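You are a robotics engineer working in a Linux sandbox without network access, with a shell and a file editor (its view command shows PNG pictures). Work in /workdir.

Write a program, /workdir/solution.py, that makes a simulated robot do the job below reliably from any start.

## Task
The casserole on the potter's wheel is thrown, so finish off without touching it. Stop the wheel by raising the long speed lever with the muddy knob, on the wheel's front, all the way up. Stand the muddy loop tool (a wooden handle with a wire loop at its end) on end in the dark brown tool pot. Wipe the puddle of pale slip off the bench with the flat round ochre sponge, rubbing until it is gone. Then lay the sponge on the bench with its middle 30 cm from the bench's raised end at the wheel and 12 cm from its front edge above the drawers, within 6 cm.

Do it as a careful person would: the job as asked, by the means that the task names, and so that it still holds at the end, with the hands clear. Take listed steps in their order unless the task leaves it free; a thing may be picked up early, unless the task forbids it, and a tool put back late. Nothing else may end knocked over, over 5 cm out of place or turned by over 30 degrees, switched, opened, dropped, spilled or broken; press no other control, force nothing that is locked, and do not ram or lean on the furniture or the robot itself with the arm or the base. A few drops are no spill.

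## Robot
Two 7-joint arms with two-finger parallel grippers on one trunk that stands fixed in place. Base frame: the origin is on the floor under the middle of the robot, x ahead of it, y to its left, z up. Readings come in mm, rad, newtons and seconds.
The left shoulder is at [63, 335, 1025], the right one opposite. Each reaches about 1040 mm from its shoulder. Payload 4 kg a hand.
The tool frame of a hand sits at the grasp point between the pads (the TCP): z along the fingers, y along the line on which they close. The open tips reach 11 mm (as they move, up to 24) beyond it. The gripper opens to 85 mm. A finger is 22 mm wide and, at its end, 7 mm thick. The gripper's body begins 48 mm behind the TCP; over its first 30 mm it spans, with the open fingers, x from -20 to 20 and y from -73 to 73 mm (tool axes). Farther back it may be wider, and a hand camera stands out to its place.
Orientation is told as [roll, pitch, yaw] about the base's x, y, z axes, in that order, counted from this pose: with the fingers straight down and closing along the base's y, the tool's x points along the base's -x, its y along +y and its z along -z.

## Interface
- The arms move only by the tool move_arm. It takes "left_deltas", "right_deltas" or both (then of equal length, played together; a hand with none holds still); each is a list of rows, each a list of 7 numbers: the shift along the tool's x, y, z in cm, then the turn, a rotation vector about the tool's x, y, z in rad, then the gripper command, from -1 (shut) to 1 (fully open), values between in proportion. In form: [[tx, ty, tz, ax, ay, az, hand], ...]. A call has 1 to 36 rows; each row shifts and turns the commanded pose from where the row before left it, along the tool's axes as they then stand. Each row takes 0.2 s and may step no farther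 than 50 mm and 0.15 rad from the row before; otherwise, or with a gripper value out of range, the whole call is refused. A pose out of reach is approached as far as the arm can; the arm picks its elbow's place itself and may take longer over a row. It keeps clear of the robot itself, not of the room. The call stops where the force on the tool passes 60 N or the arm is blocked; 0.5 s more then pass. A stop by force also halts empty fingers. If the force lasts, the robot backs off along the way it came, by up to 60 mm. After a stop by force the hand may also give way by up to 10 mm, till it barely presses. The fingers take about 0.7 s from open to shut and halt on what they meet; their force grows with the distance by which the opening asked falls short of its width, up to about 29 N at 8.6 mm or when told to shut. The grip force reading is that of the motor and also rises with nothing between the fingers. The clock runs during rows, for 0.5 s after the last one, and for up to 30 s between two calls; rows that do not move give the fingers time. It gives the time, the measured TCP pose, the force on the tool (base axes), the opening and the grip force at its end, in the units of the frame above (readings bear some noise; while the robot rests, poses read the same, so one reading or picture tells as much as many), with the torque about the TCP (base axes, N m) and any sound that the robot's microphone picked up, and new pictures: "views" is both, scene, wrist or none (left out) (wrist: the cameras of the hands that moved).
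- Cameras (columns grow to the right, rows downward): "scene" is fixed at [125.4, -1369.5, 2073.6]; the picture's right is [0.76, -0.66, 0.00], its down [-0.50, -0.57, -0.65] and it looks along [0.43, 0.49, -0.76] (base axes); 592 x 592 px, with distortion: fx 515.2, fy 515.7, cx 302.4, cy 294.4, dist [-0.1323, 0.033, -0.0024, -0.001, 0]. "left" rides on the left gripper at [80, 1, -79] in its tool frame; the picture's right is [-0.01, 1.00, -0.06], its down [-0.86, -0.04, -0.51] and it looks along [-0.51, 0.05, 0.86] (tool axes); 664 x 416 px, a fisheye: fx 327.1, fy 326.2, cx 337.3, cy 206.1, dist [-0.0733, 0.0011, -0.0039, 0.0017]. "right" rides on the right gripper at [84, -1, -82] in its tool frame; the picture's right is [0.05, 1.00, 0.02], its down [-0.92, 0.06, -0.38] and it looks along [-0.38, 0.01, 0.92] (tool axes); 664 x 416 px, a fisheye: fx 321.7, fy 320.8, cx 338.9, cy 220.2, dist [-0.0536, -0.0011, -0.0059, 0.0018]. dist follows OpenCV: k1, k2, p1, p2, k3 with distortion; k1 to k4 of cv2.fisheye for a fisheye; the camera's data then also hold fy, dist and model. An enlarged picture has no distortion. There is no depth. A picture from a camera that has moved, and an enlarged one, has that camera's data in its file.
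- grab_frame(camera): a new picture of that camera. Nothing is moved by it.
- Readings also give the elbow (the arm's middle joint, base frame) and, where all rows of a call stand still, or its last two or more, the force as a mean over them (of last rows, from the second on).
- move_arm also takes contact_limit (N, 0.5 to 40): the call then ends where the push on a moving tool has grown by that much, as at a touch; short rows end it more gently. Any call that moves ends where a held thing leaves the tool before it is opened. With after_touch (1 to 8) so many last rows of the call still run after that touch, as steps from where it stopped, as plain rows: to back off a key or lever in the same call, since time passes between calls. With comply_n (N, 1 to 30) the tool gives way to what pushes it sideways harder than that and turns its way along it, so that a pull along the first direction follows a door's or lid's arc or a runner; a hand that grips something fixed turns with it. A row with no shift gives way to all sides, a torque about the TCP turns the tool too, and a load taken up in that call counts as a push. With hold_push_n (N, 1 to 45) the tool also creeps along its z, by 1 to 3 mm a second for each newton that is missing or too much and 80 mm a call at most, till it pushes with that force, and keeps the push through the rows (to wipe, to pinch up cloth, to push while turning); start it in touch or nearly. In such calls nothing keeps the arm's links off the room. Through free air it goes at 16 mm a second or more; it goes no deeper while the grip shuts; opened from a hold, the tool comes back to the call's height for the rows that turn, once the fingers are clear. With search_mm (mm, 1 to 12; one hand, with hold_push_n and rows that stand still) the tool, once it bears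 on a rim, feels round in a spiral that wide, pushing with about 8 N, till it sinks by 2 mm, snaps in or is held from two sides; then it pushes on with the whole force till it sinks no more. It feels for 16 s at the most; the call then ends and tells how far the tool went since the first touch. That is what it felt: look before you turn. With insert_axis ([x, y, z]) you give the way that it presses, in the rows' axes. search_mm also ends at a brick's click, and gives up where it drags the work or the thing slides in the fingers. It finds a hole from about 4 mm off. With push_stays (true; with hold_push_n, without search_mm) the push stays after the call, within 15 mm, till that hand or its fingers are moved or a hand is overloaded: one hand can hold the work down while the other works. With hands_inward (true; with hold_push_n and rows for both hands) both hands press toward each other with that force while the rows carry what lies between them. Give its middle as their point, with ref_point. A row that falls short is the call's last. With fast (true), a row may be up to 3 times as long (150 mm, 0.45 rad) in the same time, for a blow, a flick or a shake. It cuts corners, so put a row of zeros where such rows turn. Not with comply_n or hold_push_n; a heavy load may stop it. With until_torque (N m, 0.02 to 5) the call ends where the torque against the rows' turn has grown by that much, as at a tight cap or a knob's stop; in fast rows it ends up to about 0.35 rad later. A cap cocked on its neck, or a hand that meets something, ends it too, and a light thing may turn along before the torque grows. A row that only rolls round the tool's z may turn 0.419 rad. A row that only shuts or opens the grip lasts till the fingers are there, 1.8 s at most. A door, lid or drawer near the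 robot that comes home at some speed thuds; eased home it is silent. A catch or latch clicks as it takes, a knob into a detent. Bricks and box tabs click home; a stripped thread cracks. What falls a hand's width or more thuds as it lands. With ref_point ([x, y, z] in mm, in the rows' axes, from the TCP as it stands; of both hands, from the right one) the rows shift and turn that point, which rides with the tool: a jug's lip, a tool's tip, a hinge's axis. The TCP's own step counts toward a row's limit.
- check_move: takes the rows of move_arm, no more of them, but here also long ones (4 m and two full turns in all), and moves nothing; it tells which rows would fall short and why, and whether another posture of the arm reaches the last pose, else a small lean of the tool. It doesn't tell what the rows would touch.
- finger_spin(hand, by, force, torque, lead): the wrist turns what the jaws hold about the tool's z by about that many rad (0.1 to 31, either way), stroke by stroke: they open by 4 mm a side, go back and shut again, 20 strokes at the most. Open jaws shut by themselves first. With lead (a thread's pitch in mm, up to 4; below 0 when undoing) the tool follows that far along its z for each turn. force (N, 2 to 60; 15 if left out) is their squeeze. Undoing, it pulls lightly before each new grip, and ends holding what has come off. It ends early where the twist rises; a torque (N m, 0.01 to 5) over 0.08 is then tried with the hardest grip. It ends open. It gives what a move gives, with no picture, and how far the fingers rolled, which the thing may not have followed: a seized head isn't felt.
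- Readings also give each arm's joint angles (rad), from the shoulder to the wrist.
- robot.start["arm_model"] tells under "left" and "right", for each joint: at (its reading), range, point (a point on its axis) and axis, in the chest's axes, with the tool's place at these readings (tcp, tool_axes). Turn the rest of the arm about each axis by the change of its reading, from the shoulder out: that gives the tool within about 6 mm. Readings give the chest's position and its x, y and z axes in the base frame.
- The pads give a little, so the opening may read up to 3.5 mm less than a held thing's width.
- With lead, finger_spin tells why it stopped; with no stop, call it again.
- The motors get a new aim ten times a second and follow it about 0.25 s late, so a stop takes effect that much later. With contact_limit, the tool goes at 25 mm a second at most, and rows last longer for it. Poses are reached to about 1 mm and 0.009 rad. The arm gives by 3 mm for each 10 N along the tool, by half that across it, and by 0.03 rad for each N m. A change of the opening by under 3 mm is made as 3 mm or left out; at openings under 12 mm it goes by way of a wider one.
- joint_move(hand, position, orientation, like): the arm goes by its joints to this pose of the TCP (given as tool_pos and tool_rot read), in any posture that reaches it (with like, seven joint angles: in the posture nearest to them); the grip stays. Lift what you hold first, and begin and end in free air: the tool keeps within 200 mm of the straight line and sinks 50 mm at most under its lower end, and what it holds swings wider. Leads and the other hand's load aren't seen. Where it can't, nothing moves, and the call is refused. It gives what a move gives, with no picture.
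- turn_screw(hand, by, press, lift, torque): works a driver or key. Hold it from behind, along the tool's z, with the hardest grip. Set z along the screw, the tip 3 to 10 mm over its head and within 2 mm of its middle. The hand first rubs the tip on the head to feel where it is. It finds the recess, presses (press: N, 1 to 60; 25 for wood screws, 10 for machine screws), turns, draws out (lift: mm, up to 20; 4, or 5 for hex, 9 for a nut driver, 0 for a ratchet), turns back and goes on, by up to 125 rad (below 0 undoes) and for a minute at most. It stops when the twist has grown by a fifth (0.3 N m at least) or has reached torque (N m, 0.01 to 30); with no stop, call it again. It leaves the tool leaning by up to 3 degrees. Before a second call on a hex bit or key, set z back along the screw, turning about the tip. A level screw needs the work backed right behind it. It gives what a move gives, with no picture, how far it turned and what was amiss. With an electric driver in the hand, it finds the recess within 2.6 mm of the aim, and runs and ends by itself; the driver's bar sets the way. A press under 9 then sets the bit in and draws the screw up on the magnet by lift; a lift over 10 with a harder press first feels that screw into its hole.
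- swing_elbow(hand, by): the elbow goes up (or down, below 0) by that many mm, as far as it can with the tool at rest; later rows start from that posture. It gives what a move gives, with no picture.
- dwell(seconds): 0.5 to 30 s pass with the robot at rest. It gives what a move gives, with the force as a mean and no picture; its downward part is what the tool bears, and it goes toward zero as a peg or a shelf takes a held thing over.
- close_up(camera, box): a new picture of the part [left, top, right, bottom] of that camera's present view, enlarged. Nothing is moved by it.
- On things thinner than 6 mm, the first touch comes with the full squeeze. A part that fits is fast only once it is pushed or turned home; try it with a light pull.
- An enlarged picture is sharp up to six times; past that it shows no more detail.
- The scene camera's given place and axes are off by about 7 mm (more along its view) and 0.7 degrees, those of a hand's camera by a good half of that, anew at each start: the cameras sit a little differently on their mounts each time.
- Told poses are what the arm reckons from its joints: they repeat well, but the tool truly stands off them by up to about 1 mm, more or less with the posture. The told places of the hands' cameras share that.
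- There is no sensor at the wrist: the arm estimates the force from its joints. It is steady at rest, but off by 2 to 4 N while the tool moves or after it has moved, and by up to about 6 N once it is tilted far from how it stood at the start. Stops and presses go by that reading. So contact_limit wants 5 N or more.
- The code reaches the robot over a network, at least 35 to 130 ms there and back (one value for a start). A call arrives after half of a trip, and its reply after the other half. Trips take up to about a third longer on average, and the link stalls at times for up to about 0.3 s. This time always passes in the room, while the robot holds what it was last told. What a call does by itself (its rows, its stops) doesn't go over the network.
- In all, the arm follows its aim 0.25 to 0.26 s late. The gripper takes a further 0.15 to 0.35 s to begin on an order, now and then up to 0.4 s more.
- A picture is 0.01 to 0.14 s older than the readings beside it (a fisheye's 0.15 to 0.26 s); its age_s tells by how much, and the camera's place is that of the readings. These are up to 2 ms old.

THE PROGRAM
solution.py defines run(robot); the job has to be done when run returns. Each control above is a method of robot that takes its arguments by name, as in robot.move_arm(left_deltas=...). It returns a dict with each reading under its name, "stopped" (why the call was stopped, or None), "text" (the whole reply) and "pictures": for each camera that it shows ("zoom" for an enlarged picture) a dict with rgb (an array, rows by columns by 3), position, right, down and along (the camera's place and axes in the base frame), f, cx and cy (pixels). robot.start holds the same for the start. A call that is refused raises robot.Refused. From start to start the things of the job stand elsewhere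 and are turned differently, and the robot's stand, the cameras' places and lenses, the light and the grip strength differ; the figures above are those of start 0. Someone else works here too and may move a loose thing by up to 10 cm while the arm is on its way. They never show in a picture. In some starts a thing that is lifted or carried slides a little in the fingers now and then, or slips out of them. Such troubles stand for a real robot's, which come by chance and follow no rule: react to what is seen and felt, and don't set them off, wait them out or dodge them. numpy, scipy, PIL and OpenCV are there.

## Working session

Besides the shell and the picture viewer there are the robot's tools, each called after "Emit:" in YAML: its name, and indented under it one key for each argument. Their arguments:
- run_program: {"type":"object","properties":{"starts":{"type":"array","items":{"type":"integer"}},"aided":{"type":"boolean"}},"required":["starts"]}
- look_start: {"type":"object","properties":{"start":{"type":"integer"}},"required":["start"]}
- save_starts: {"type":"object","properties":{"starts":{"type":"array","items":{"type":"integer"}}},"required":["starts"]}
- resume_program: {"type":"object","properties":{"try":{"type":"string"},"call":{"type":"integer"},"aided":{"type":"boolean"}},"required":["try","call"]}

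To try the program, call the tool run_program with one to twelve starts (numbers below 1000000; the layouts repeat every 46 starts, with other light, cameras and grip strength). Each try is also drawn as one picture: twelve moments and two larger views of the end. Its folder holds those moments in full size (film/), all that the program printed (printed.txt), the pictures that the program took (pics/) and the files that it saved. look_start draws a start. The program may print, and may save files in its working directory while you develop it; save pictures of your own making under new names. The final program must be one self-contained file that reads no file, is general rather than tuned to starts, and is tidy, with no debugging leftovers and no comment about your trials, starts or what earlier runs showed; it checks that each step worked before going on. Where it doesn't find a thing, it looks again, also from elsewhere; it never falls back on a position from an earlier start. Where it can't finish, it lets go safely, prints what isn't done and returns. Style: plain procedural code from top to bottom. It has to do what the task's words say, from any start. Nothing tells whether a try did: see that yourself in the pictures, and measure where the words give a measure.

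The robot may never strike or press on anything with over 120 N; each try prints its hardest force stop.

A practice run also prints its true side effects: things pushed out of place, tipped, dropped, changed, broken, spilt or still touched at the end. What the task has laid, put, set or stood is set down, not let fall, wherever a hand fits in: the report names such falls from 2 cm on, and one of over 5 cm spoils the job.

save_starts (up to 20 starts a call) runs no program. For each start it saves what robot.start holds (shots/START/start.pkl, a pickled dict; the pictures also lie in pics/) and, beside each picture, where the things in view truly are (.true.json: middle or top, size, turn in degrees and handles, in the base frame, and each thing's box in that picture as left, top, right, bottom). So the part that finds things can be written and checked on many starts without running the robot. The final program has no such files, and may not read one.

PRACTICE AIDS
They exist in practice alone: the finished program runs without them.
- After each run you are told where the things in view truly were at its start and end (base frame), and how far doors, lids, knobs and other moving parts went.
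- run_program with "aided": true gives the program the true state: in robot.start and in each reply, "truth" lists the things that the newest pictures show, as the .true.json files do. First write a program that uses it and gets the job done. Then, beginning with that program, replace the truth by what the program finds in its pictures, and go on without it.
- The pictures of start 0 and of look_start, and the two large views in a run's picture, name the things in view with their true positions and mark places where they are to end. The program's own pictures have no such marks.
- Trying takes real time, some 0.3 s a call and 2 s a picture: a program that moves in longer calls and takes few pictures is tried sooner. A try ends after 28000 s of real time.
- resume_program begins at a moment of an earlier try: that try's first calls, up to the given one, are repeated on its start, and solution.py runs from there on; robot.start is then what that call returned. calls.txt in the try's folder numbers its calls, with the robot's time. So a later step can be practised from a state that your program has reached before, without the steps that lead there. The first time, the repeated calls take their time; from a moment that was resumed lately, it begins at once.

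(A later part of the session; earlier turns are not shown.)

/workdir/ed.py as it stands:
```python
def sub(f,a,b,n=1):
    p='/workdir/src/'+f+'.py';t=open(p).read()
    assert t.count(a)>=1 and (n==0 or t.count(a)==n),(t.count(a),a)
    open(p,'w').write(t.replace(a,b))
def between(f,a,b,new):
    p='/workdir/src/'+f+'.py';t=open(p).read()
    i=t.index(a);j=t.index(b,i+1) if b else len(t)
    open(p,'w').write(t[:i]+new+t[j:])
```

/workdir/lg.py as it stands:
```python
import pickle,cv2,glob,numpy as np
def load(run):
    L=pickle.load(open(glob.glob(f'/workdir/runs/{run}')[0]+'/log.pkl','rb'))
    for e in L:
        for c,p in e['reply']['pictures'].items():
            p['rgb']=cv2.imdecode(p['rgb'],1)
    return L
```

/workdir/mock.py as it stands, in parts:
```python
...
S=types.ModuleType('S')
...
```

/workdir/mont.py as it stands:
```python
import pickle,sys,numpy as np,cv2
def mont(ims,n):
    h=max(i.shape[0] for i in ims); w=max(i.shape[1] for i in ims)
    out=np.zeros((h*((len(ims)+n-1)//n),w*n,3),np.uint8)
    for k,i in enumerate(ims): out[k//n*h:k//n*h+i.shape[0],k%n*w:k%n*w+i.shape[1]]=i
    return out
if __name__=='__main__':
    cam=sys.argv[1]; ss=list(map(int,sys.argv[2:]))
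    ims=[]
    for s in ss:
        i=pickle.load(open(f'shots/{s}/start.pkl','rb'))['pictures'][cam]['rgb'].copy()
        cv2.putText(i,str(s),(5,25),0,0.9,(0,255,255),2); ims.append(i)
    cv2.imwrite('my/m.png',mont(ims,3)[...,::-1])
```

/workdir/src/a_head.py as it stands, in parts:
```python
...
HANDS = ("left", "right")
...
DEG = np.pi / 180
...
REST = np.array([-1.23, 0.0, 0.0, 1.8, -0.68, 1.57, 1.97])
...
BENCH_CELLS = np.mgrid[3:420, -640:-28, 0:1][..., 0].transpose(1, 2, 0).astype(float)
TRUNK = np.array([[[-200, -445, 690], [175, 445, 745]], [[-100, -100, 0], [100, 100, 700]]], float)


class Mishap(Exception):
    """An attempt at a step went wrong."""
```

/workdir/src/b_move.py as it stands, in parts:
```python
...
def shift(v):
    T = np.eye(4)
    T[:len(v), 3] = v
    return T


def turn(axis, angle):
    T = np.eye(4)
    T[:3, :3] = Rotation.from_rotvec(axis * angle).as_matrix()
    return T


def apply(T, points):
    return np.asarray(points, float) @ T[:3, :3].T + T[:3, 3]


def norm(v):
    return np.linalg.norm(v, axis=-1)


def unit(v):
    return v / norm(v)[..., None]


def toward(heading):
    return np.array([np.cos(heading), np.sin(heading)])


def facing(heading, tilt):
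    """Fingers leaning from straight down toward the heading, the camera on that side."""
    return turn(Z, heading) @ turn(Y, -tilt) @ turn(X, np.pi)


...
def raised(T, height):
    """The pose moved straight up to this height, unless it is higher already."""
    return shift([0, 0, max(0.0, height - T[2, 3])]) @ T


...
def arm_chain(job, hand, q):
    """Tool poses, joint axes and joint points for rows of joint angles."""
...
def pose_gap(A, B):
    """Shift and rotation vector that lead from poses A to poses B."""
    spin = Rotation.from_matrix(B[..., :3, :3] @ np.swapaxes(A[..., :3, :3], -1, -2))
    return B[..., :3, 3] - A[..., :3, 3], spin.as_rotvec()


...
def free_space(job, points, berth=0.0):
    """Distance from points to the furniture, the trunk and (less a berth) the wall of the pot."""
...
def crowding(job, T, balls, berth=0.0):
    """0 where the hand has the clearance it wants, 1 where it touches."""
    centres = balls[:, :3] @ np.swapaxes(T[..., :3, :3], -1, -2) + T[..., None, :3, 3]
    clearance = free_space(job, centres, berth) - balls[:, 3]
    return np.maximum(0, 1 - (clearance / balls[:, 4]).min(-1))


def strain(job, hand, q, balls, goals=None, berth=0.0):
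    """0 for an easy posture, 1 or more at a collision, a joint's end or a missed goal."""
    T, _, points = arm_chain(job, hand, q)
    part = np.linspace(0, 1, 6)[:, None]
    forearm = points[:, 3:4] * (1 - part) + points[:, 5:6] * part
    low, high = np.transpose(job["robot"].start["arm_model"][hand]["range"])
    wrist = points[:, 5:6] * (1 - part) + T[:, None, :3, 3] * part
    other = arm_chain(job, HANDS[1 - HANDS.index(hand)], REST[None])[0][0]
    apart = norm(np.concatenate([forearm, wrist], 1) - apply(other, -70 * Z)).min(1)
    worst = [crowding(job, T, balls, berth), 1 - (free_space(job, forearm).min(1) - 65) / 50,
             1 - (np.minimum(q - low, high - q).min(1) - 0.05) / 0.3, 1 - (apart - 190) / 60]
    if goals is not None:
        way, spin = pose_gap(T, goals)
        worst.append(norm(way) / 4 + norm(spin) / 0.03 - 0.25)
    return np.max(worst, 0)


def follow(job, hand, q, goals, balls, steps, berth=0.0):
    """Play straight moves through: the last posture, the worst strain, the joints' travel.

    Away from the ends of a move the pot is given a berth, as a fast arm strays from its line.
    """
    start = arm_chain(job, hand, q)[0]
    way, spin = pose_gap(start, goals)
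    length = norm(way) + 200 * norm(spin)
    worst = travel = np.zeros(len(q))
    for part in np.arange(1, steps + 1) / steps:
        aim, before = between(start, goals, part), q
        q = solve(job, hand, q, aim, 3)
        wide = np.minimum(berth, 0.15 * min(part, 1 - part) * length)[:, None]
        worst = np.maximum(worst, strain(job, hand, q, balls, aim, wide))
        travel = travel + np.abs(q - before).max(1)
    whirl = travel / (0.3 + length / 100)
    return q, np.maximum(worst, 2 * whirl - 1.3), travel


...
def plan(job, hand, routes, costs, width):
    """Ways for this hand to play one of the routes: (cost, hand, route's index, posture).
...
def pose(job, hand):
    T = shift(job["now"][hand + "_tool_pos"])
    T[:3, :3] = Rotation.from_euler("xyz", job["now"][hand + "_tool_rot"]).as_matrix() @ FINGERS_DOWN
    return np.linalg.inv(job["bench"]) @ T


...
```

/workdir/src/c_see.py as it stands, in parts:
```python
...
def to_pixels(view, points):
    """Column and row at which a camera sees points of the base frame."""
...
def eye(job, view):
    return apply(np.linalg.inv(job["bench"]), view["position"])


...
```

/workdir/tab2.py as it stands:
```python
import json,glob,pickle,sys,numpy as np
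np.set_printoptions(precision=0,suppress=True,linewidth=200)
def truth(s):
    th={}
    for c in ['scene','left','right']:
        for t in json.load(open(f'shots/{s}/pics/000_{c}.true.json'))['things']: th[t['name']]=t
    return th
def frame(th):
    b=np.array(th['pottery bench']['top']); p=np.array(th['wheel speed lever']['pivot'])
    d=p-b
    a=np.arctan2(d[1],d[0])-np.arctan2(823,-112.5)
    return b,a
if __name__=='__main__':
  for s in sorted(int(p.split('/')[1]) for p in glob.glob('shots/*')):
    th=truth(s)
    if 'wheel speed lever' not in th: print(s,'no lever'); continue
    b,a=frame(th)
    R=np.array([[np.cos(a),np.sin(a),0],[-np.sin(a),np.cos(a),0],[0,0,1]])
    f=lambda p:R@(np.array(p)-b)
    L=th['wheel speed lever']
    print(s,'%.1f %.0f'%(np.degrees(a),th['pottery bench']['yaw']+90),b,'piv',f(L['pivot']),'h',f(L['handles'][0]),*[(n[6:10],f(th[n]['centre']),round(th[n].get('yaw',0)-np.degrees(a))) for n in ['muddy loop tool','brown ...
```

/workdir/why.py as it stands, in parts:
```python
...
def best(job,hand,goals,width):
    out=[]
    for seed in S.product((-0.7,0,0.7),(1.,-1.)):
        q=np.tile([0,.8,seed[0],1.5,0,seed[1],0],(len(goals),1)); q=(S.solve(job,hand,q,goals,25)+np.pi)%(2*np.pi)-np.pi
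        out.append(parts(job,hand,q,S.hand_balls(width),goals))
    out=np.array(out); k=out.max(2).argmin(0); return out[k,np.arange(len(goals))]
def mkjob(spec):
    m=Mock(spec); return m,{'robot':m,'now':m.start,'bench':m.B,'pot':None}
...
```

View /workdir/runs/025_start193/film.png

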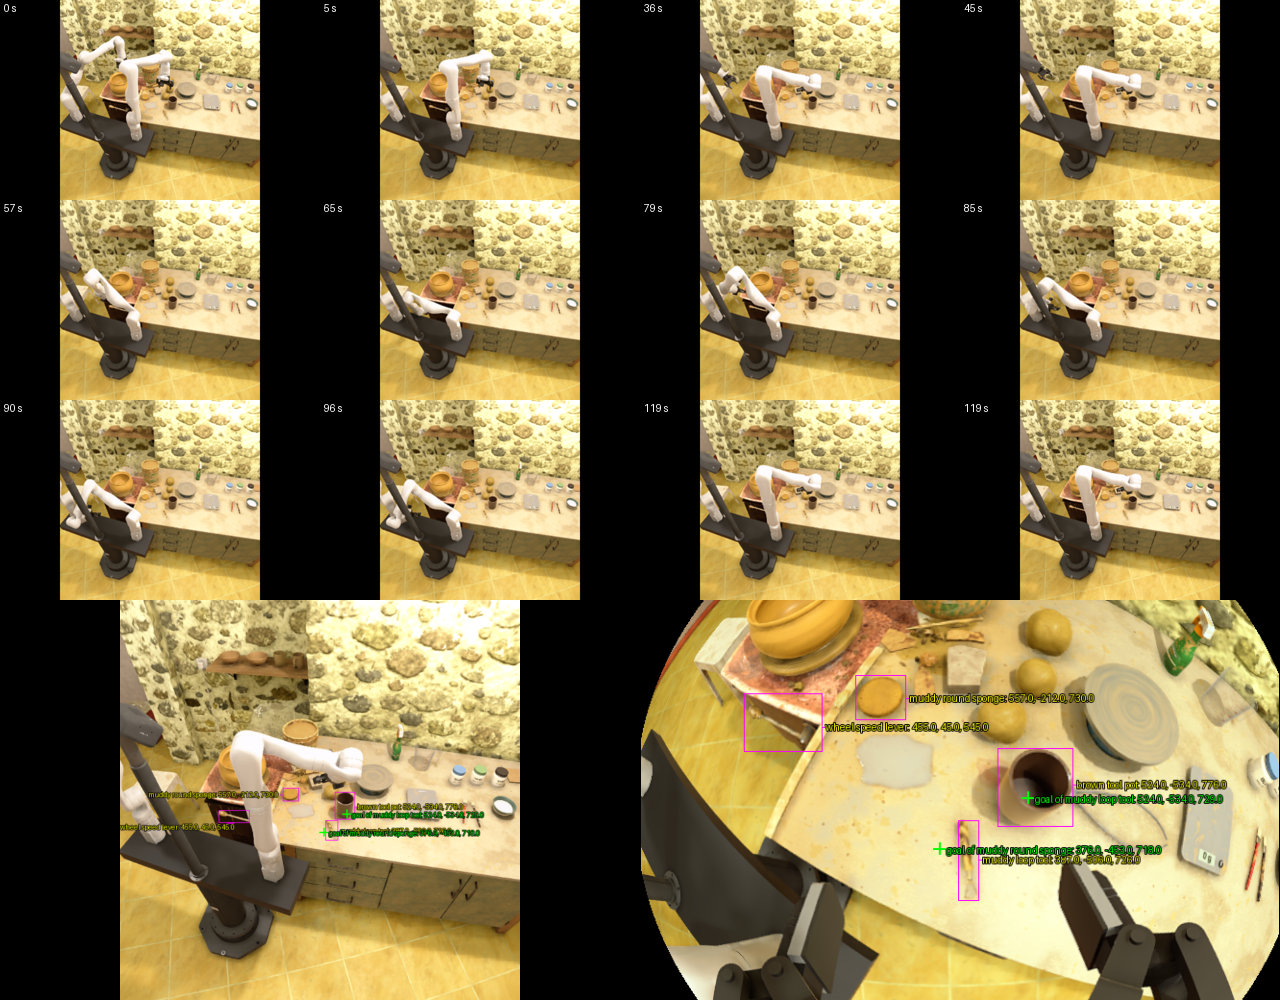

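```bash
cd /workdir && cat pt.py | head -40; cat > t15.py <<'E'
from mock import *
import cv2
from mont import *
ims=[]
for n in (193,0,5):
    s=pickle.load(open(f'shots/{n}/start.pkl','rb'))
    v=s['pictures']['scene']; im=cv2.resize(v['rgb'],None,fx=1.5,fy=1.5)
    print(n,v['position'])
    for box in list(S.TRUNK)+[np.array([[-135,-35,745],[-65,35,1600]])]:
        c=np.array([[box[i][0],box[j][1],box[k][2]] for i in (0,1) for j in (0,1) for k in (0,1)],float)
        for a in range(8):
            for b in (1,2,4):
                if not a&b:
                    p=S.to_pixels(v,np.linspace(c[a],c[a|b],20))*1.5
                    cv2.polylines(im,[p.astype(np.int32)],False,(0,255,0),1)
    ims.append(im[:, :600])
cv2.imwrite('my/a.png',np.hstack([cv2.resize(i,(600,888)) for i in ims])[...,::-1])
E
python t15.py
```

```text
import pickle,time,glob
from lg import load
import geo
from geo import save,mont
for _p in ('a_head','b_move','c_see'): exec(compile(open(f'/workdir/src/{_p}.py').read(),_p,'exec'))
np.set_printoptions(precision=1,suppress=True,linewidth=200)
def true_bench(T):
    T={t['name']:t for t in T} if isinstance(T,list) else T
    b=np.array(T['pottery bench']['top']); d=np.array(T['wheel speed lever']['pivot'])-b
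    return shift(b)@turn(Z,np.arctan2(d[1],d[0])-np.arctan2(823,-112.5))@shift([-350,680,0])
def fake(now,bench,**k):
    return {'now':now,'bench':bench,'load':np.zeros((0,5)),'camera_error':dict.fromkeys(HANDS,np.zeros(3)),'pot':None,'busy':None,**k}
_c={}
def shots(run,*need,call=None):
    """yield (job, view, truth, entry)"""
    if run not in _c: _c.clear(); _c[run]=load(run)
    L=_c[run]; B=true_bench(L[0]['reply']['truth']) if 'truth' in L[0]['reply'] else None; truth={}
    for n,e in enumerate(L):
        r=e['reply']; e['n']=n
        if 'left_tool_pos' in r: now=r
        truth={**truth,**{t['name']:t for t in r.get('truth',[])}}
        if all((w[1:] not in e['stack']) if w[0]=='!' else (w in e['stack']) for w in need) and (call is None or e['call']==call):
            for c,p in r['pictures'].items():
                job=fake(now,B if B is not None else e['bench'],**{'camera_error':calib(run),**e.get('job',{})})
                yield job,make_view(job,p,e['kw'].get('camera',c)),truth,e
import os
def calib(run):
    f=f'/workdir/my/cal_{run.split("start")[1]}.pkl'
    if not os.path.exists(f):
        L=_c[run]; pickle.dump({h:camera_error(h,[L[0]['reply']]) for h in HANDS},open(f,'wb'))
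    return pickle.load(open(f,'rb'))
def local(job,p): return apply(np.linalg.inv(job['bench']),p)
def err(B,T):
    D=np.linalg.inv(T)@B; return np.array([*D[:3,3],np.arctan2(D[1,0],D[0,0])/DEG])
def u8(c): return np.nan_to_num(c).clip(0,255).astype(np.uint8).copy()
R8=[f'008_start{s}' for s in (1,3,5,9,17,18,24,30)]
R10=[f'010_start{s}' for s in (1,3,5,9,12,17,18,24,27,30)]
def true_tool(job,tr):
    t=tr['muddy loop tool']; yaw=t['yaw']*DEG-np.arctan2(job['bench'][1,0],job['bench'][0,0])
    return local(job,t['centre'])[:2]-65*np.array([np.cos(yaw),np.sin(yaw)]),yaw
193 [-574. -760. 2016.]
0 [  125. -1370.  2074.]
5 [ 1181. -1016.  1871.]
```

View /workdir/my/a.png

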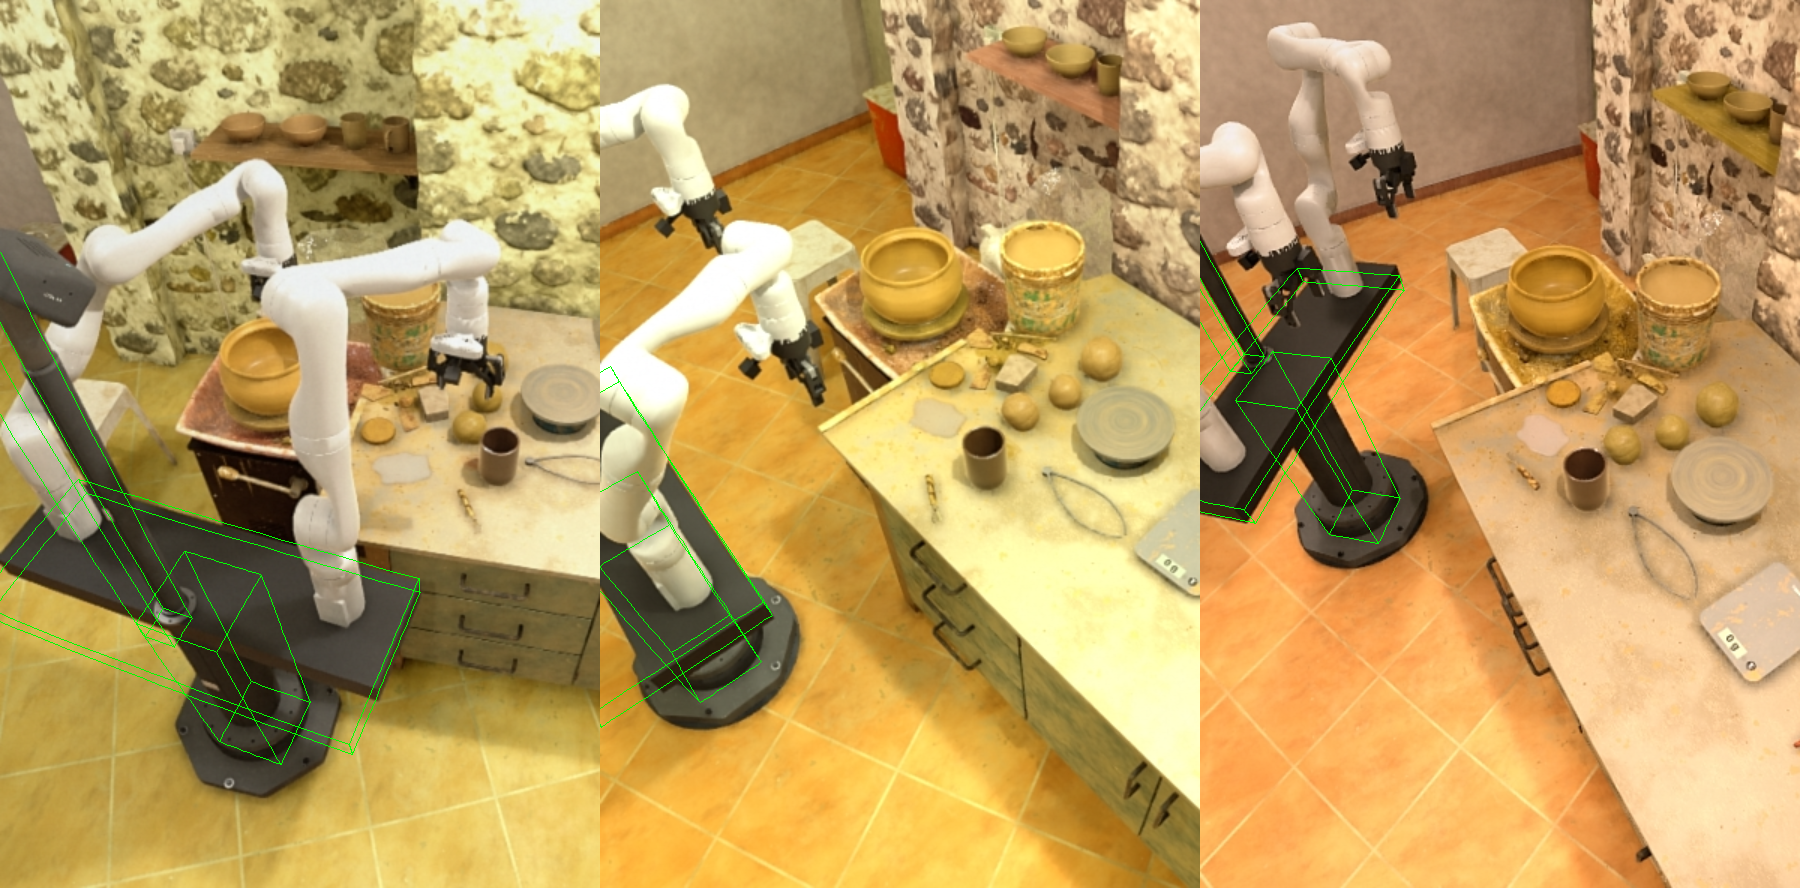

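```bash
cd /workdir && cat > t16.py <<'E'
from why import *
D=S.DEG
def uk(pivot,angle,dip,head,below=0,back=0,roll=0):
    knob=S.shift(pivot)@S.turn(S.X,angle)@S.shift((S.KNOB_MIDDLE)*S.Y)@S.turn(S.X,20*D-angle)
    return knob@S.facing(head,np.pi/2-dip)@S.turn(S.Z,roll)@S.shift([-28-below,0,-2-back])
for spec in sys.argv[1:]:
  m,job=mkjob(spec); print(spec,S.apply(m.B,m.pivot+[0,185,40]))
  for hand in S.HANDS:
    print(hand,'   ',' '.join('%5d'%h for h in range(-70,71,10)))
    for dip in (5,15,25,35,45,55):
        r=[best(job,hand,np.array([uk(m.pivot,a,dip*D,sk*D,b) for sk in range(-70,71,10)]),14) for a,b in ((m.angle,12),(S.LEVER_UP+4*D,0))]
        r=np.maximum(*r); print('%8d'%dip,' '.join('%s%4.1f'%('cfjgs'[x.argmax()],min(9.9,x.max())) for x in r))
E
python t16.py 193 58 6
```

```text
193 [419. 185. 577.]
left       -70   -60   -50   -40   -30   -20   -10     0    10    20    30    40    50    60    70
       5 c 2.8 c 2.2 c 2.8 c 2.8 c 2.8 c 2.8 c 2.6 f 2.3 c 2.6 c 2.8 c 2.8 c 2.8 c 2.8 c 2.2 g 6.3
      15 c 2.8 c 1.3 f 1.9 f 2.2 f 2.1 c 2.5 c 2.8 c 2.7 j 2.2 f 2.0 f 1.6 c 1.7 c 1.6 f 1.8 c 2.8
      25 c 2.8 c 1.3 f 1.7 f 2.3 f 2.3 f 2.3 c 2.2 f 2.2 f 2.3 f 2.3 f 2.0 f 1.3 f 1.3 f 1.9 c 2.8
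      35 c 2.8 c 1.1 s 1.4 f 1.6 f 2.0 f 2.3 f 2.3 f 2.3 f 2.3 f 2.1 f 1.6 f 1.0 f 1.3 f 1.9 c 2.8
      45 c 2.8 c 1.3 s 1.2 s 1.2 f 1.1 f 1.4 f 1.7 f 2.0 f 2.0 f 1.7 f 1.3 f 0.7 f 0.8 c 1.8 c 2.8
      55 c 2.8 c 1.7 j 0.8 j 0.8 j 0.7 f 0.5 f 0.8 f 1.0 f 1.0 f 0.9 f 0.6 f 0.1 c 0.4 c 2.3 c 2.8
right       -70   -60   -50   -40   -30   -20   -10     0    10    20    30    40    50    60    70
       5 g 9.9 g 9.9 g 9.9 g 9.9 g 5.9 c 2.8 c 2.6 f 2.3 c 2.6 c 2.8 c 2.8 c 2.8 c 2.8 c 2.2 c 2.6
      15 g 9.9 g 9.9 g 9.9 g 3.4 f 2.3 c 2.5 c 2.8 c 2.7 f 2.3 f 2.0 c 1.6 c 1.7 c 1.6 f 1.8 c 2.8
      25 g 9.9 g 9.9 g 2.3 f 2.3 f 2.3 f 2.3 f 2.3 f 2.3 f 2.3 f 2.3 f 2.0 f 1.3 f 1.3 f 1.9 c 2.8
      35 g 8.3 s 1.3 f 1.0 f 1.6 f 2.0 f 2.3 f 2.3 f 2.3 f 2.3 f 2.1 f 1.6 f 1.0 f 1.3 f 1.9 c 2.8
      45 c 2.8 c 1.3 f 0.2 f 0.7 f 1.1 f 1.4 f 1.7 f 2.0 f 2.0 f 1.7 f 1.3 f 0.7 f 0.8 c 1.8 c 2.8
      55 c 2.8 c 1.7 c 0.1 c 0.0 f 0.2 f 0.5 f 0.8 f 1.0 f 1.0 f 0.9 f 0.6 f 0.1 c 0.4 c 2.3 c 2.8
58 [530. 278. 573.]
left       -70   -60   -50   -40   -30   -20   -10     0    10    20    30    40    50    60    70
       5 c 2.8 c 2.2 c 2.8 c 2.8 c 2.8 c 2.8 c 2.6 c 1.8 c 2.6 c 2.8 c 2.8 c 2.8 c 2.8 c 2.2 c 2.6
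      15 c 2.8 c 1.3 c 1.6 c 1.7 c 1.6 c 1.2 f 1.3 f 1.4 f 1.3 c 1.2 c 1.6 c 1.7 c 1.6 f 1.8 c 2.8
      25 c 2.8 c 1.3 c 0.1 j 0.2 j 0.4 f 0.7 f 1.1 f 1.2 f 1.1 f 0.9 f 0.5 f 0.7 f 1.3 f 1.9 c 2.8
      35 c 2.8 c 1.1 j 0.0 j 0.3 j 0.5 j 0.6 f 0.7 f 0.8 f 0.8 f 0.6 f 0.2 f 0.7 f 1.3 f 1.9 c 2.8
      45 c 2.8 c 1.3 j 0.1 j 0.3 j 0.5 j 0.6 j 0.5 j 0.3 f 0.2 f 0.0 c 0.0 f 0.3 f 0.8 c 1.8 c 2.8
      55 c 2.8 c 1.7 c 0.1 j 0.2 j 0.3 j 0.3 j 0.3 j 0.1 c 0.0 c 0.0 c 0.0 c 0.0 c 0.4 c 2.3 c 2.8
right       -70   -60   -50   -40   -30   -20   -10     0    10    20    30    40    50    60    70
       5 g 9.9 g 9.9 g 9.9 g 9.9 g 9.9 g 9.9 g 9.9 g 9.9 g 9.7 g 3.4 c 2.8 c 2.8 c 2.8 f 2.3 g 3.5
      15 g 9.9 g 9.9 g 9.9 g 9.9 g 9.9 g 9.9 g 9.9 g 4.4 f 1.6 c 1.2 c 1.6 c 1.7 c 1.6 f 2.0 c 2.8
      25 g 9.9 g 9.9 g 9.9 g 9.9 g 9.9 g 9.9 g 3.5 f 1.2 f 1.1 f 0.9 f 0.5 f 0.7 f 1.4 f 2.0 c 2.8
      35 g 9.9 g 9.9 g 9.9 g 9.9 g 9.9 g 3.9 f 0.7 f 0.8 f 0.8 f 0.6 f 0.2 f 0.7 f 1.4 f 1.9 c 2.8
      45 g 9.9 g 9.9 g 9.9 g 9.9 g 4.6 s 0.7 f 0.1 f 0.2 f 0.2 f 0.0 c 0.0 f 0.3 f 0.8 c 1.8 c 2.8
      55 g 9.9 g 9.9 g 9.9 g 5.7 s 0.9 c 0.0 c 0.0 c 0.0 c 0.0 c 0.0 c 0.0 c 0.0 c 0.4 c 2.3 c 2.8
6 [482. 368. 581.]
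left       -70   -60   -50   -40   -30   -20   -10     0    10    20    30    40    50    60    70
       5 c 2.8 c 2.3 c 2.8 c 2.8 c 2.8 c 2.8 c 2.7 c 1.9 c 2.7 c 2.8 c 2.8 c 2.8 c 2.8 c 2.3 c 2.6
      15 c 2.8 c 1.3 c 1.6 c 1.7 c 1.6 f 2.0 f 2.2 f 2.2 f 2.0 f 1.5 c 1.6 c 1.7 c 1.6 f 1.8 c 2.8
      25 c 2.8 c 1.3 c 0.2 f 0.6 f 1.5 f 1.9 f 2.1 f 1.9 f 1.7 f 1.4 f 0.9 f 0.7 f 1.4 f 1.9 c 2.8
      35 c 2.8 c 1.1 j 0.4 j 0.7 f 1.0 f 1.4 f 1.6 f 1.6 f 1.5 f 1.1 f 0.6 f 0.7 f 1.4 f 1.9 c 2.8
      45 c 2.8 c 1.3 j 0.5 j 0.8 s 1.1 s 1.2 s 1.0 f 1.0 f 0.9 f 0.6 f 0.1 f 0.3 f 0.8 c 1.8 c 2.8
      55 c 2.8 c 1.7 j 0.5 j 0.7 j 0.8 j 0.9 j 0.8 j 0.7 j 0.4 j 0.1 c 0.0 c 0.0 c 0.4 c 2.3 c 2.8
right       -70   -60   -50   -40   -30   -20   -10     0    10    20    30    40    50    60    70
       5 g 9.9 g 9.9 g 9.9 g 9.9 g 9.9 g 9.9 g 9.9 g 9.9 g 9.9 g 9.9 g 4.5 g 3.2 g 3.0 g 4.9 g 9.9
      15 g 9.9 g 9.9 g 9.9 g 9.9 g 9.9 g 9.9 g 9.9 g 9.9 g 4.4 f 1.9 c 1.6 c 1.7 f 2.0 f 2.3 c 2.8
      25 g 9.9 g 9.9 g 9.9 g 9.9 g 9.9 g 9.9 g 9.9 f 2.3 f 1.8 f 1.4 f 0.9 f 0.9 f 1.6 f 2.1 c 2.8
      35 g 9.9 g 9.9 g 9.9 g 9.9 g 9.9 g 9.9 g 3.1 f 1.6 f 1.5 f 1.1 f 0.6 f 0.7 f 1.4 f 1.9 c 2.8
      45 g 9.9 g 9.9 g 9.9 g 9.9 g 9.9 g 4.4 f 0.9 f 1.0 f 0.9 f 0.6 f 0.1 f 0.4 f 1.0 c 1.8 c 2.8
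      55 g 9.9 g 9.9 g 9.9 g 9.9 g 9.0 s 1.1 s 0.2 c 0.0 c 0.0 c 0.0 c 0.0 c 0.0 c 0.4 c 2.3 c 2.8
```

```bash
cd /workdir && cp -r src my/src_025 && python - <<'E'
from ed import *
sub('a_head','''TRUNK = np.array([[[-200, -445, 690], [175, 445, 745]], [[-100, -100, 0], [100, 100, 700]]], float)
''','''TRUNK = np.array([
    [[-100, -100, 0], [100, 100, 700]],        # column
    [[-200, -445, 690], [175, 445, 745]],      # plate
    [[-125, -35, 745], [-55, 35, 1450]],       # neck
    [[-150, -100, 1450], [0, 100, 1700]],      # head
    [[15, -375, 745], [105, -285, 1070]],      # feet of the arms
    [[15, 285, 745], [105, 375, 1070]],
], float)
''')
between('b_move','def strain(','def follow(','''def limbs(job, hand, q):
    """Tool poses, and six points each along the upper arm, the forearm and the hand."""
    T, _, points = arm_chain(job, hand, q)
    ends = np.concatenate([points[:, 1::2], T[:, None, :3, 3]], 1)
    return T, np.linspace(ends[:, :-1], ends[:, 1:], 6, axis=2).reshape(len(q), -1, 3)


def strain(job, hand, q, balls, goals=None, berth=0.0):
    """0 for an easy posture, 1 or more at a collision, a joint's end or a missed goal."""
    T, arm = limbs(job, hand, q)
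    _, resting = limbs(job, HANDS[1 - HANDS.index(hand)], REST[None])
    apart = norm(arm[:, 6:, None] - resting) - np.repeat([135, 135, 180], 6)
    low, high = np.transpose(job["robot"].start["arm_model"][hand]["range"])
    worst = [crowding(job, T, balls, berth), 1 - apart.min((1, 2)) / 50,
             1 - (free_space(job, arm[:, 6:12]).min(1) - 65) / 50,
             1 - (np.minimum(q - low, high - q).min(1) - 0.05) / 0.3]
    if goals is not None:
        way, spin = pose_gap(T, goals)
        worst.append(norm(way) / 4 + norm(spin) / 0.03 - 0.25)
    return np.max(worst, 0)


''')
E
cat > t12.py <<'E'
from why import *
D=S.DEG
def uk(pivot,angle,dip,head,below=0,back=0,roll=0):
    knob=S.shift(pivot)@S.turn(S.X,angle)@S.shift((S.KNOB_MIDDLE)*S.Y)@S.turn(S.X,roll*D-angle)
    return knob@S.facing(head,np.pi/2-dip)@S.shift([-28-below,0,-2-back])
def job_for(spec):
    m,job=mkjob(spec)
    for h in S.HANDS: m.q[h]=S.REST[None]
    job.update(now=m.r(),width=dict.fromkeys(S.HANDS,85),load=S.NO_LOAD)
    return m,job
def one(spec):
    m,job=job_for(spec); res=''
    p,a=m.pivot,m.angle; out=[]
    for name,f,up in (('old',S.under_knob,None),('oldup',S.under_knob,[-20,0,170]),('new20',lambda *a:uk(*a,roll=20),[-20,0,170]),('new20h',lambda *a:uk(*a,roll=20),[-10,0,280]),('new0',uk,[-20,0,170])):
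        ch=list(S.product(np.arange(15,56,10)*D,np.arange(-50,51,10)*D)); R=[]
        for dip,sk in ch:
            ready=f(p,a,dip,sk,12,65)
            clear=S.shift([-40,0,130])@f(p,a,dip+15*D,sk,0,110) if up is None else S.shift(up)@ready
            R.append([clear,ready,f(p,a,dip,sk,12),f(p,S.LEVER_UP+4*D,dip,sk),f(p,S.LEVER_UP,dip,sk,12,65)])
        c=np.array([7*(d-22*D)**2+s**2 for d,s in ch]); W=sorted(sum((S.plan(job,h,np.array(R),c,14) for h in S.HANDS),[]),key=lambda w:w[0]); seen=[]
        for w in W:
            if w[2] not in [s[2] for s in seen]: seen.append(w)
        res+=' '.join([spec,name,str(len(seen)),*['%s%d/%d:%.1f(%.1f)'%(w[1][0],*np.round(np.array(ch[w[2]])/D),w[0],w[0]-c[w[2]]) for w in seen[:5]]])+'\n'
    return res
if __name__=='__main__':
    from multiprocessing import Pool
    print(''.join(Pool().map(one,sys.argv[1:])))
E
nproc; time python t12.py 193 58 6 1 0 5
```

```text
2
193 old 3 r55/0:7.8(5.5) r55/-10:8.3(6.0) l55/10:8.5(6.2)
193 oldup 0
193 new20 3 l55/40:7.2(4.4) l55/30:7.2(4.6) l55/20:8.4(6.0)
193 new20h 5 l55/40:4.2(1.4) l55/30:5.6(3.0) l55/50:6.8(3.7) l55/20:6.8(4.4) l55/0:7.2(4.8)
193 new0 2 l55/50:5.8(2.7) l55/40:7.5(4.7)
58 old 12 l35/-50:3.5(2.4) l45/-50:4.2(2.4) l25/-50:5.1(4.4) l55/-40:5.2(2.4) l55/10:6.0(3.6)
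58 oldup 5 l35/-50:3.8(2.7) l45/-50:4.4(2.5) l55/20:6.2(3.8) l55/-40:7.3(4.5) l45/-40:8.4(6.8)
58 new20 9 l55/-50:4.9(1.8) l55/30:5.2(2.6) l55/40:5.5(2.7) l55/20:6.3(3.9) l45/-50:6.9(5.0)
58 new20h 11 l35/-50:3.2(2.1) l45/-50:3.3(1.4) l55/30:3.6(1.1) l55/40:3.9(1.1) l55/-50:4.0(0.9)
58 new0 10 l45/50:4.4(2.5) l45/-50:4.5(2.6) l45/40:4.9(3.3) l55/-50:5.4(2.4) l55/40:5.6(2.8)
6 old 4 l25/-50:4.7(3.9) l35/-50:5.0(3.8) l45/-50:6.4(4.5) l55/20:6.4(4.0)
6 oldup 2 l35/-50:5.2(4.1) l45/-50:6.6(4.7)
6 new20 4 l55/40:5.7(2.9) l55/30:8.1(5.5) l55/50:8.5(5.4) l55/-50:9.4(6.3)
6 new20h 6 l55/40:4.3(1.5) l35/-50:5.6(4.4) l55/30:6.0(3.4) l55/50:6.9(3.8) l55/-50:7.6(4.5)
6 new0 7 l45/-50:5.1(3.2) l45/50:5.4(3.5) l55/-50:5.9(2.8) l55/50:6.8(3.7) r55/40:7.4(4.6)
1 old 6 l35/-50:4.1(3.0) l45/-50:5.2(3.3) l25/-50:5.8(5.0) l55/20:6.2(3.8) l55/10:7.7(5.4)
1 oldup 4 l35/-50:4.7(3.6) l45/-50:5.4(3.5) l55/20:8.3(5.9) l55/-40:10.7(7.9)
1 new20 5 l55/40:5.5(2.7) l55/30:5.7(3.1) l55/-50:7.8(4.8) l55/50:8.5(5.4) l55/20:8.7(6.3)
1 new20h 8 l55/40:3.9(1.1) l55/30:4.2(1.6) l55/-50:5.7(2.6) l35/-50:5.7(4.6) l45/40:5.8(4.2)
1 new0 7 l45/50:4.5(2.6) l45/-50:5.4(3.6) l55/50:5.8(2.7) l55/-50:5.8(2.7) l45/40:6.0(4.4)
0 old 33 l45/-30:1.8(0.4) l45/-20:1.9(0.7) l45/-10:2.2(1.1) l25/10:2.3(2.2) l25/0:2.4(2.4)
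0 oldup 22 l35/10:2.8(2.4) l35/0:3.2(2.9) l45/0:3.3(2.1) l45/-10:3.3(2.1) l45/10:3.3(2.2)
0 new20 28 l45/-50:2.2(0.3) l45/-40:2.2(0.6) l35/0:2.8(2.5) l55/-30:3.0(0.4) l35/10:3.1(2.7)
0 new20h 34 l35/0:0.9(0.6) l35/-10:1.1(0.7) l35/-20:1.1(0.6) l35/10:1.2(0.8) l35/-50:1.4(0.3)
0 new0 31 l35/20:2.7(2.3) l35/10:2.8(2.4) l55/-40:3.1(0.3) l45/0:3.3(2.1) l45/10:3.3(2.1)
5 old 14 l35/20:2.9(2.4) l35/10:3.0(2.6) r55/10:3.4(1.1) l45/0:3.5(2.4) l45/10:3.5(2.4)
5 oldup 9 l45/0:3.8(2.6) l45/10:4.0(2.8) l45/20:4.6(3.3) l35/10:4.7(4.3) l55/0:4.8(2.4)
5 new20 19 l35/10:3.5(3.1) l45/0:3.6(2.5) l45/-10:3.6(2.5) l45/10:4.5(3.3) l55/0:4.7(2.4)
5 new20h 25 l25/30:1.2(1.0) l35/10:1.3(0.9) l25/20:1.3(1.1) l35/20:1.4(0.9) l35/30:1.8(1.1)
5 new0 14 r55/50:4.3(1.2) l45/50:4.4(2.5) l45/0:4.6(3.5) r55/40:4.6(1.8) l45/30:4.7(3.3)

real	0m19.242s
user	0m35.463s
sys	0m0.085s
```

```bash
cd /workdir && python - <<'E'
t=open('t12.py').read()
i=t.index("    for name,f,up in"); j=t.index("        c=np.array")
t=t[:i]+'''    f=S.under_knob
    for name,cl in (('A',lambda d,s:S.shift([-40,0,130])@f(p,a,d+15*D,s,0,110)),('B',lambda d,s:S.shift([-10,0,130])@f(p,a,d+15*D,s,0,110)),('C',lambda d,s:S.shift([-20,0,150])@f(p,a,d+12*D,s,12,65)),('D',lambda d,s:S.shift([-30,0,150])@f(p,a,d/2+35*D,s,12,65))):
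        ch=list(S.product(np.array([15,25,35,45,52,58])*D,np.arange(-50,51,10)*D)); R=[]
        for dip,sk in ch:
            ready=f(p,a,dip,sk,12,65); clear=cl(dip,sk)
            R.append([S.raised(clear,170),clear,ready,f(p,a,dip,sk,12),f(p,S.LEVER_UP+4*D,dip,sk),f(p,S.LEVER_UP,dip,sk,12,65)])
'''+t[j:]
open('t12.py','w').write(t)
E
time python t12.py 193 58 6 1 0 5 76 109
```

```text
193 A 5 r58/10:5.2(2.4) r58/0:5.3(2.6) r58/20:5.5(2.6) r58/-10:5.9(3.1) r58/-20:6.9(4.0)
193 B 5 l58/0:5.1(2.3) r58/10:5.1(2.4) r58/20:5.5(2.6) r58/-10:6.3(3.5) r58/-20:7.4(4.5)
193 C 5 l58/10:5.3(2.5) l58/20:5.7(2.8) l58/0:5.7(3.0) r58/-10:6.5(3.7) r58/-20:6.9(4.1)
193 D 5 l58/10:5.3(2.5) l58/20:5.7(2.8) r58/-10:7.2(4.4) r58/-20:7.3(4.4) l58/0:8.2(5.4)
58 A 17 l35/-50:2.0(0.9) l45/-50:2.7(0.9) l25/-50:3.5(2.7) l58/10:4.3(1.5) l52/20:4.4(2.4)
58 B 19 l35/-50:2.0(0.9) l45/-50:2.7(0.8) l25/-50:3.5(2.7) l58/10:4.0(1.2) l52/10:4.2(2.2)
58 C 18 l35/-50:2.1(1.0) l45/-50:2.8(0.9) l25/-50:3.7(2.9) l58/10:4.3(1.5) l52/20:4.5(2.4)
58 D 14 l35/-50:2.0(0.9) l45/-50:2.8(0.9) l25/-50:3.3(2.5) l52/20:4.5(2.5) l25/-40:4.8(4.3)
6 A 6 l25/-50:2.7(2.0) l35/-50:3.5(2.3) l45/-50:4.9(3.0) l58/20:5.0(2.1) l52/20:5.5(3.5)
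6 B 8 l25/-50:2.7(2.0) l35/-50:3.5(2.3) l52/20:4.6(2.5) l45/-50:4.9(3.0) l58/20:5.0(2.1)
6 C 6 l25/-50:2.9(2.2) l35/-50:3.5(2.4) l45/-50:4.9(3.1) l58/20:5.1(2.2) l52/20:6.4(4.4)
6 D 7 l25/-50:2.6(1.8) l35/-50:3.5(2.3) l45/-50:4.9(3.1) l15/-50:6.0(5.2) l25/-40:7.1(6.6)
1 A 9 l35/-50:2.6(1.5) l45/-50:3.7(1.8) l25/-50:3.9(3.2) l58/20:5.0(2.1) l58/10:5.5(2.8)
1 B 11 l35/-50:2.6(1.5) l45/-50:3.7(1.8) l25/-50:3.9(3.1) l58/10:4.9(2.1) l58/20:5.0(2.1)
1 C 10 l35/-50:2.7(1.5) l45/-50:3.7(1.9) l25/-50:4.1(3.3) l58/20:5.1(2.2) l58/10:5.7(2.9)
1 D 8 l35/-50:2.6(1.5) l25/-50:3.7(2.9) l45/-50:3.7(1.8) l58/20:5.1(2.2) l52/20:6.0(4.0)
0 A 44 l35/0:0.9(0.6) l35/-10:0.9(0.6) l25/0:1.0(1.0) l35/-20:1.1(0.6) l25/10:1.1(1.1)
0 B 46 l25/0:0.6(0.6) l35/-10:0.9(0.5) l25/-30:0.9(0.7) l35/0:1.0(0.6) l35/-20:1.0(0.5)
0 C 44 l25/0:0.6(0.6) l25/10:0.8(0.7) l35/-10:0.9(0.5) l35/0:0.9(0.5) l25/-10:0.9(0.9)
0 D 47 l25/-10:0.6(0.5) l25/0:0.6(0.5) l15/0:0.6(0.5) l25/-20:0.7(0.5) l35/-20:0.8(0.3)
5 A 24 l25/20:1.0(0.8) l35/10:1.2(0.8) l25/30:1.2(0.9) l35/20:1.3(0.8) l45/0:1.9(0.8)
5 B 23 l25/20:1.0(0.8) l35/10:1.2(0.8) l25/30:1.2(0.9) l35/20:1.3(0.8) r45/10:1.9(0.7)
5 C 23 l25/20:1.0(0.8) l35/10:1.2(0.8) l25/30:1.3(1.0) l35/20:1.3(0.8) l45/10:2.0(0.8)
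5 D 21 l25/20:1.0(0.8) l35/10:1.2(0.8) l25/30:1.2(0.9) l35/20:1.3(0.8) l45/10:2.0(0.8)
76 A 22 l35/-50:1.6(0.5) l25/-50:1.6(0.9) l35/-40:1.6(0.8) l25/-40:2.3(1.8) l45/-50:2.5(0.6)
76 B 24 l25/-50:1.6(0.8) l35/-50:1.6(0.5) l35/-40:1.6(0.8) l25/-40:2.2(1.7) l45/-50:2.5(0.6)
76 C 23 l35/-50:1.6(0.5) l35/-40:1.7(0.8) l25/-50:1.7(0.9) l25/-40:2.4(1.9) l45/-50:2.5(0.6)
76 D 19 l25/-50:1.5(0.7) l35/-50:1.6(0.5) l35/-40:1.6(0.8) l25/-40:2.1(1.6) l45/-50:2.5(0.6)
109 A 17 l35/-50:1.8(0.7) l45/-50:2.6(0.7) l25/-50:3.1(2.3) l52/20:4.4(2.3) l58/10:4.6(1.8)
109 B 19 l35/-50:1.8(0.7) l45/-50:2.6(0.7) l25/-50:3.1(2.3) l58/10:4.2(1.4) l52/20:4.3(2.3)
109 C 17 l35/-50:1.9(0.8) l45/-50:2.6(0.7) l25/-50:3.3(2.5) l15/-50:3.4(2.6) l52/20:4.4(2.4)
109 D 14 l35/-50:1.8(0.7) l45/-50:2.6(0.7) l25/-50:2.9(2.1) l25/-40:4.3(3.8) l52/20:4.5(2.4)

real	0m25.422s
user	0m47.656s
sys	0m0.072s
```

```bash
cd /workdir && cat t7.py; cat lg.py; python - <<'E'
from pt import *
L=load('025_start59')
for t in L[0]['reply']['truth']:
    if t['name'] in('muddy loop tool','brown tool pot'): print(t)
for e in L[::-1]:
    ts=[t for t in e['reply'].get('truth',[]) if t['name']=='muddy loop tool']
    if ts: print(ts); break
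E
```

```text
from pt import *
import sys
for d in sorted(glob.glob('runs/'+sys.argv[1])):
    L=load(d[5:]); T={}
    for e in L: T.update({t['name']:t for t in e['reply'].get('truth',[])})
    B=np.linalg.inv(true_bench(T)); t=T['muddy loop tool']
    rel=[l for l in open(d+'/out.txt') if l.startswith('in pot')]
    print(d[5:],'tilt',90-t['tilt'],'tool-pot',(apply(B,t['centre'])-apply(B,T['brown tool pot']['centre'])).round(),'sponge',apply(B,T['muddy round sponge']['centre']).round(),rel[-1].strip()[:90] if rel else '')
import pickle,cv2,glob,numpy as np
def load(run):
    L=pickle.load(open(glob.glob(f'/workdir/runs/{run}')[0]+'/log.pkl','rb'))
    for e in L:
        for c,p in e['reply']['pictures'].items():
            p['rgb']=cv2.imdecode(p['rgb'],1)
    return L
{'name': 'muddy loop tool', 'centre': [753.0, -318.0, 715.0], 'size': [132.0, 23.0, 16.0], 'yaw': 2.0, 'tilt': 1, 'foot_top_z': [706.0, 724.0]}
{'name': 'brown tool pot', 'centre': [948.0, -280.0, 765.0], 'size': [96.0, 96.0, 115.0], 'yaw': -114.0, 'tilt': 0, 'foot_top_z': [707.0, 822.0]}
[{'name': 'muddy loop tool', 'centre': [945.0, -279.0, 770.0], 'size': [132.0, 23.0, 16.0], 'yaw': -150.0, 'tilt': 57, 'foot_top_z': [710.0, 829.0]}]
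```

```bash
cd /workdir && cat > t17.py <<'E'
from pt import *
import sys
np.set_printoptions(precision=0,suppress=True,linewidth=200)
for d in sorted(sum((glob.glob('runs/'+a) for a in sys.argv[1:]),[])):
    try: L=pickle.load(open(d+'/log.pkl','rb'))
    except Exception: continue
    T={}; rel=None; out=[]
    for n,e in enumerate(L):
        T.update({t['name']:t for t in e['reply'].get('truth',[])}); e['T']=dict(T)
        if 'lower_into_pot' in e['stack'] and 'set_fingers' in e['stack']: rel=n
    if rel is None: continue
    e=L[rel-1]; hand=e['job']['busy']
    H=pose({'now':L[rel]['reply'],'bench':np.eye(4)},hand); f=unit(H[:3,2]*[1,1,0]); R=np.array([f,np.cross(Z,f),Z])
    def st(T):
        t=T['muddy loop tool']; p=np.array(T['brown tool pot']['centre'])-57.5*Z; c=R@(t['centre']-p)
        ax=R@np.append(toward(t['yaw']*DEG),0)
        return '%s lean %d dir %4d z %s'%(c,90-t['tilt'],np.arctan2(-ax[1],-ax[0])/DEG,np.array(t['foot_top_z'])-p[2])
    p=np.array(e['T']['brown tool pot']['centre'])-57.5*Z
    print('%-14s'%d[5:],'tcp',R@(H[:3,3]-p),'pitch %d'%(np.arcsin(-H[2,2])/DEG),'|',st(e['T']),'|',st(T))
E
python t17.py '017*' '018*' '025*'
```

```text
017_start12    tcp [  0.  -1. 124.] pitch 21 | [ 7. -1. 74.] lean 13 dir   -1 z [  8. 140.] | [16. -0. 70.] lean 19 dir    1 z [  4. 134.]
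017_start14    tcp [ -7.   0. 125.] pitch 24 | [ 5.  0. 72.] lean 8 dir   -1 z [  6. 138.] | [15.  7. 70.] lean 17 dir   19 z [  4. 136.]
017_start17    tcp [ -1.  -0. 124.] pitch 21 | [ 5. -0. 72.] lean 13 dir   -1 z [  8. 138.] | [13.  7. 68.] lean 19 dir   18 z [  2. 134.]
017_start23    tcp [ -3.   1. 134.] pitch 5 | [ 5. -1. 84.] lean 10 dir    6 z [ 16. 152.] | [16.  8. 70.] lean 11 dir   29 z [  2. 136.]
017_start3     tcp [ -5.  -3. 126.] pitch 24 | [ 6. -4. 74.] lean 8 dir    3 z [  8. 140.] | [15.  7. 70.] lean 14 dir   33 z [  2. 136.]
017_start32    tcp [-12.   1. 126.] pitch 28 | [ 6.  1. 72.] lean 0 dir -166 z [  8. 138.] | [-15.   4.  68.] lean -20 dir  171 z [  4. 134.]
017_start33    tcp [ -1.  -1. 129.] pitch 13 | [ 5. -1. 78.] lean 13 dir   -5 z [ 12. 144.] | [16. -1. 70.] lean 19 dir   -5 z [  4. 134.]
017_start5     tcp [ -2.  -0. 130.] pitch 13 | [ 3.  1. 78.] lean 13 dir   -5 z [ 12. 144.] | [14.  2. 70.] lean 20 dir   -2 z [  4. 134.]
017_start7     tcp [-13.  -2. 124.] pitch 28 | [ 2. -2. 72.] lean 4 dir   10 z [  6. 140.] | [13. 11. 70.] lean 11 dir   42 z [  2. 136.]
017_start8     tcp [-17.  -5. 126.] pitch 29 | [-4. -5. 74.] lean 4 dir    9 z [  8. 140.] | [11.  9. 68.] lean 16 dir   37 z [  2. 134.]
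017_start9     tcp [ -1.   0. 134.] pitch 5 | [ 5.  0. 84.] lean 13 dir    0 z [ 18. 150.] | [16.  1. 70.] lean 18 dir    1 z [  4. 134.]
018_start13    tcp [-11.   0. 125.] pitch 28 | [ 7. -0. 72.] lean 1 dir  -21 z [  6. 138.] | [ 0. 18. 70.] lean -6 dir  109 z [  4. 138.]
018_start48    tcp [ -1.   3. 128.] pitch 14 | [ 4.  3. 78.] lean -9 dir   -3 z [ 12. 146.] | [14.  1. 70.] lean -12 dir   -9 z [  2. 136.]
018_start50    tcp [-13.   1. 125.] pitch 20 | [ 6.  1. 74.] lean 0 dir -122 z [  8. 140.] | [-15.   4.  70.] lean -19 dir  172 z [  4. 134.]
018_start51    tcp [ -4.  -1. 126.] pitch 32 | [ 8. -1. 72.] lean 7 dir    3 z [  6. 138.] | [17.  7. 70.] lean 15 dir   27 z [  2. 136.]
018_start56    tcp [ -4.  -0. 126.] pitch 25 | [ 6. -1. 72.] lean 8 dir    0 z [  6. 140.] | [16.  8. 70.] lean 16 dir   22 z [  4. 136.]
018_start63    tcp [-12.   0. 125.] pitch 28 | [ 4.  1. 76.] lean 4 dir   -8 z [ 10. 142.] | [13. 13. 70.] lean 12 dir   40 z [  2. 136.]
018_start70    tcp [-10.   0. 126.] pitch 29 | [ 4.  0. 76.] lean -4 dir    5 z [ 10. 144.] | [18.  1. 70.] lean -13 dir    2 z [  2. 136.]
018_start73    tcp [-15.  -1. 125.] pitch 28 | [ 0. -2. 72.] lean 4 dir   12 z [  6. 138.] | [13.  9. 68.] lean 15 dir   34 z [  2. 136.]
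018_start76    tcp [ -2.  -3. 125.] pitch 21 | [ 6. -2. 74.] lean 9 dir    1 z [  8. 140.] | [16.  4. 70.] lean 15 dir   17 z [  2. 136.]
018_start8     tcp [-11.   0. 125.] pitch 28 | [ 3.  1. 76.] lean 4 dir   -6 z [ 10. 142.] | [14. 13. 70.] lean 11 dir   42 z [  4. 138.]
025_start109   tcp [-12.  -3. 126.] pitch 28 | [ 3. -4. 76.] lean 4 dir    0 z [ 10. 142.] | [14.  8. 70.] lean 13 dir   37 z [  2. 136.]
025_start112   tcp [-14.  -1. 125.] pitch 28 | [ 1. -1. 72.] lean 3 dir    1 z [  6. 138.] | [14.  9. 68.] lean 16 dir   35 z [  2. 134.]
025_start158   tcp [-10.  -1. 124.] pitch 28 | [ 7. -1. 76.] lean 2 dir   -2 z [ 10. 142.] | [15. 12. 70.] lean 11 dir   50 z [  2. 136.]
025_start166   tcp [-12.   2. 124.] pitch 28 | [ 3.  1. 72.] lean 4 dir    2 z [  6. 140.] | [14. 11. 70.] lean 13 dir   33 z [  2. 136.]
025_start46    tcp [-16.  -0. 126.] pitch 36 | [-1. -1. 76.] lean 4 dir    2 z [ 10. 142.] | [12. 11. 68.] lean 15 dir   35 z [  2. 136.]
025_start55    tcp [-12.   1. 124.] pitch 37 | [ 2.  0. 74.] lean 5 dir    6 z [  6. 140.] | [13. 10. 68.] lean 15 dir   33 z [  2. 136.]
025_start59    tcp [-15.  -0. 126.] pitch 28 | [-0. -1. 74.] lean 4 dir    1 z [  8. 140.] | [-3.  2. 62.] lean 33 dir   14 z [  2. 122.]
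025_start77    tcp [-13.  -3. 126.] pitch 28 | [ 1. -1. 72.] lean 4 dir   -9 z [  6. 140.] | [16.  4. 70.] lean 18 dir   13 z [  4. 136.]
025_start92    tcp [ -6.  -1. 126.] pitch 32 | [ 4. -2. 72.] lean 8 dir   -6 z [  6. 138.] | [-3. 12. 64.] lean -29 dir    8 z [  2. 126.]
025_start98    tcp [-14.   1. 125.] pitch 28 | [ 1.  1. 72.] lean 3 dir    3 z [  6. 140.] | [14. 11. 68.] lean 14 dir   33 z [  2. 136.]
```

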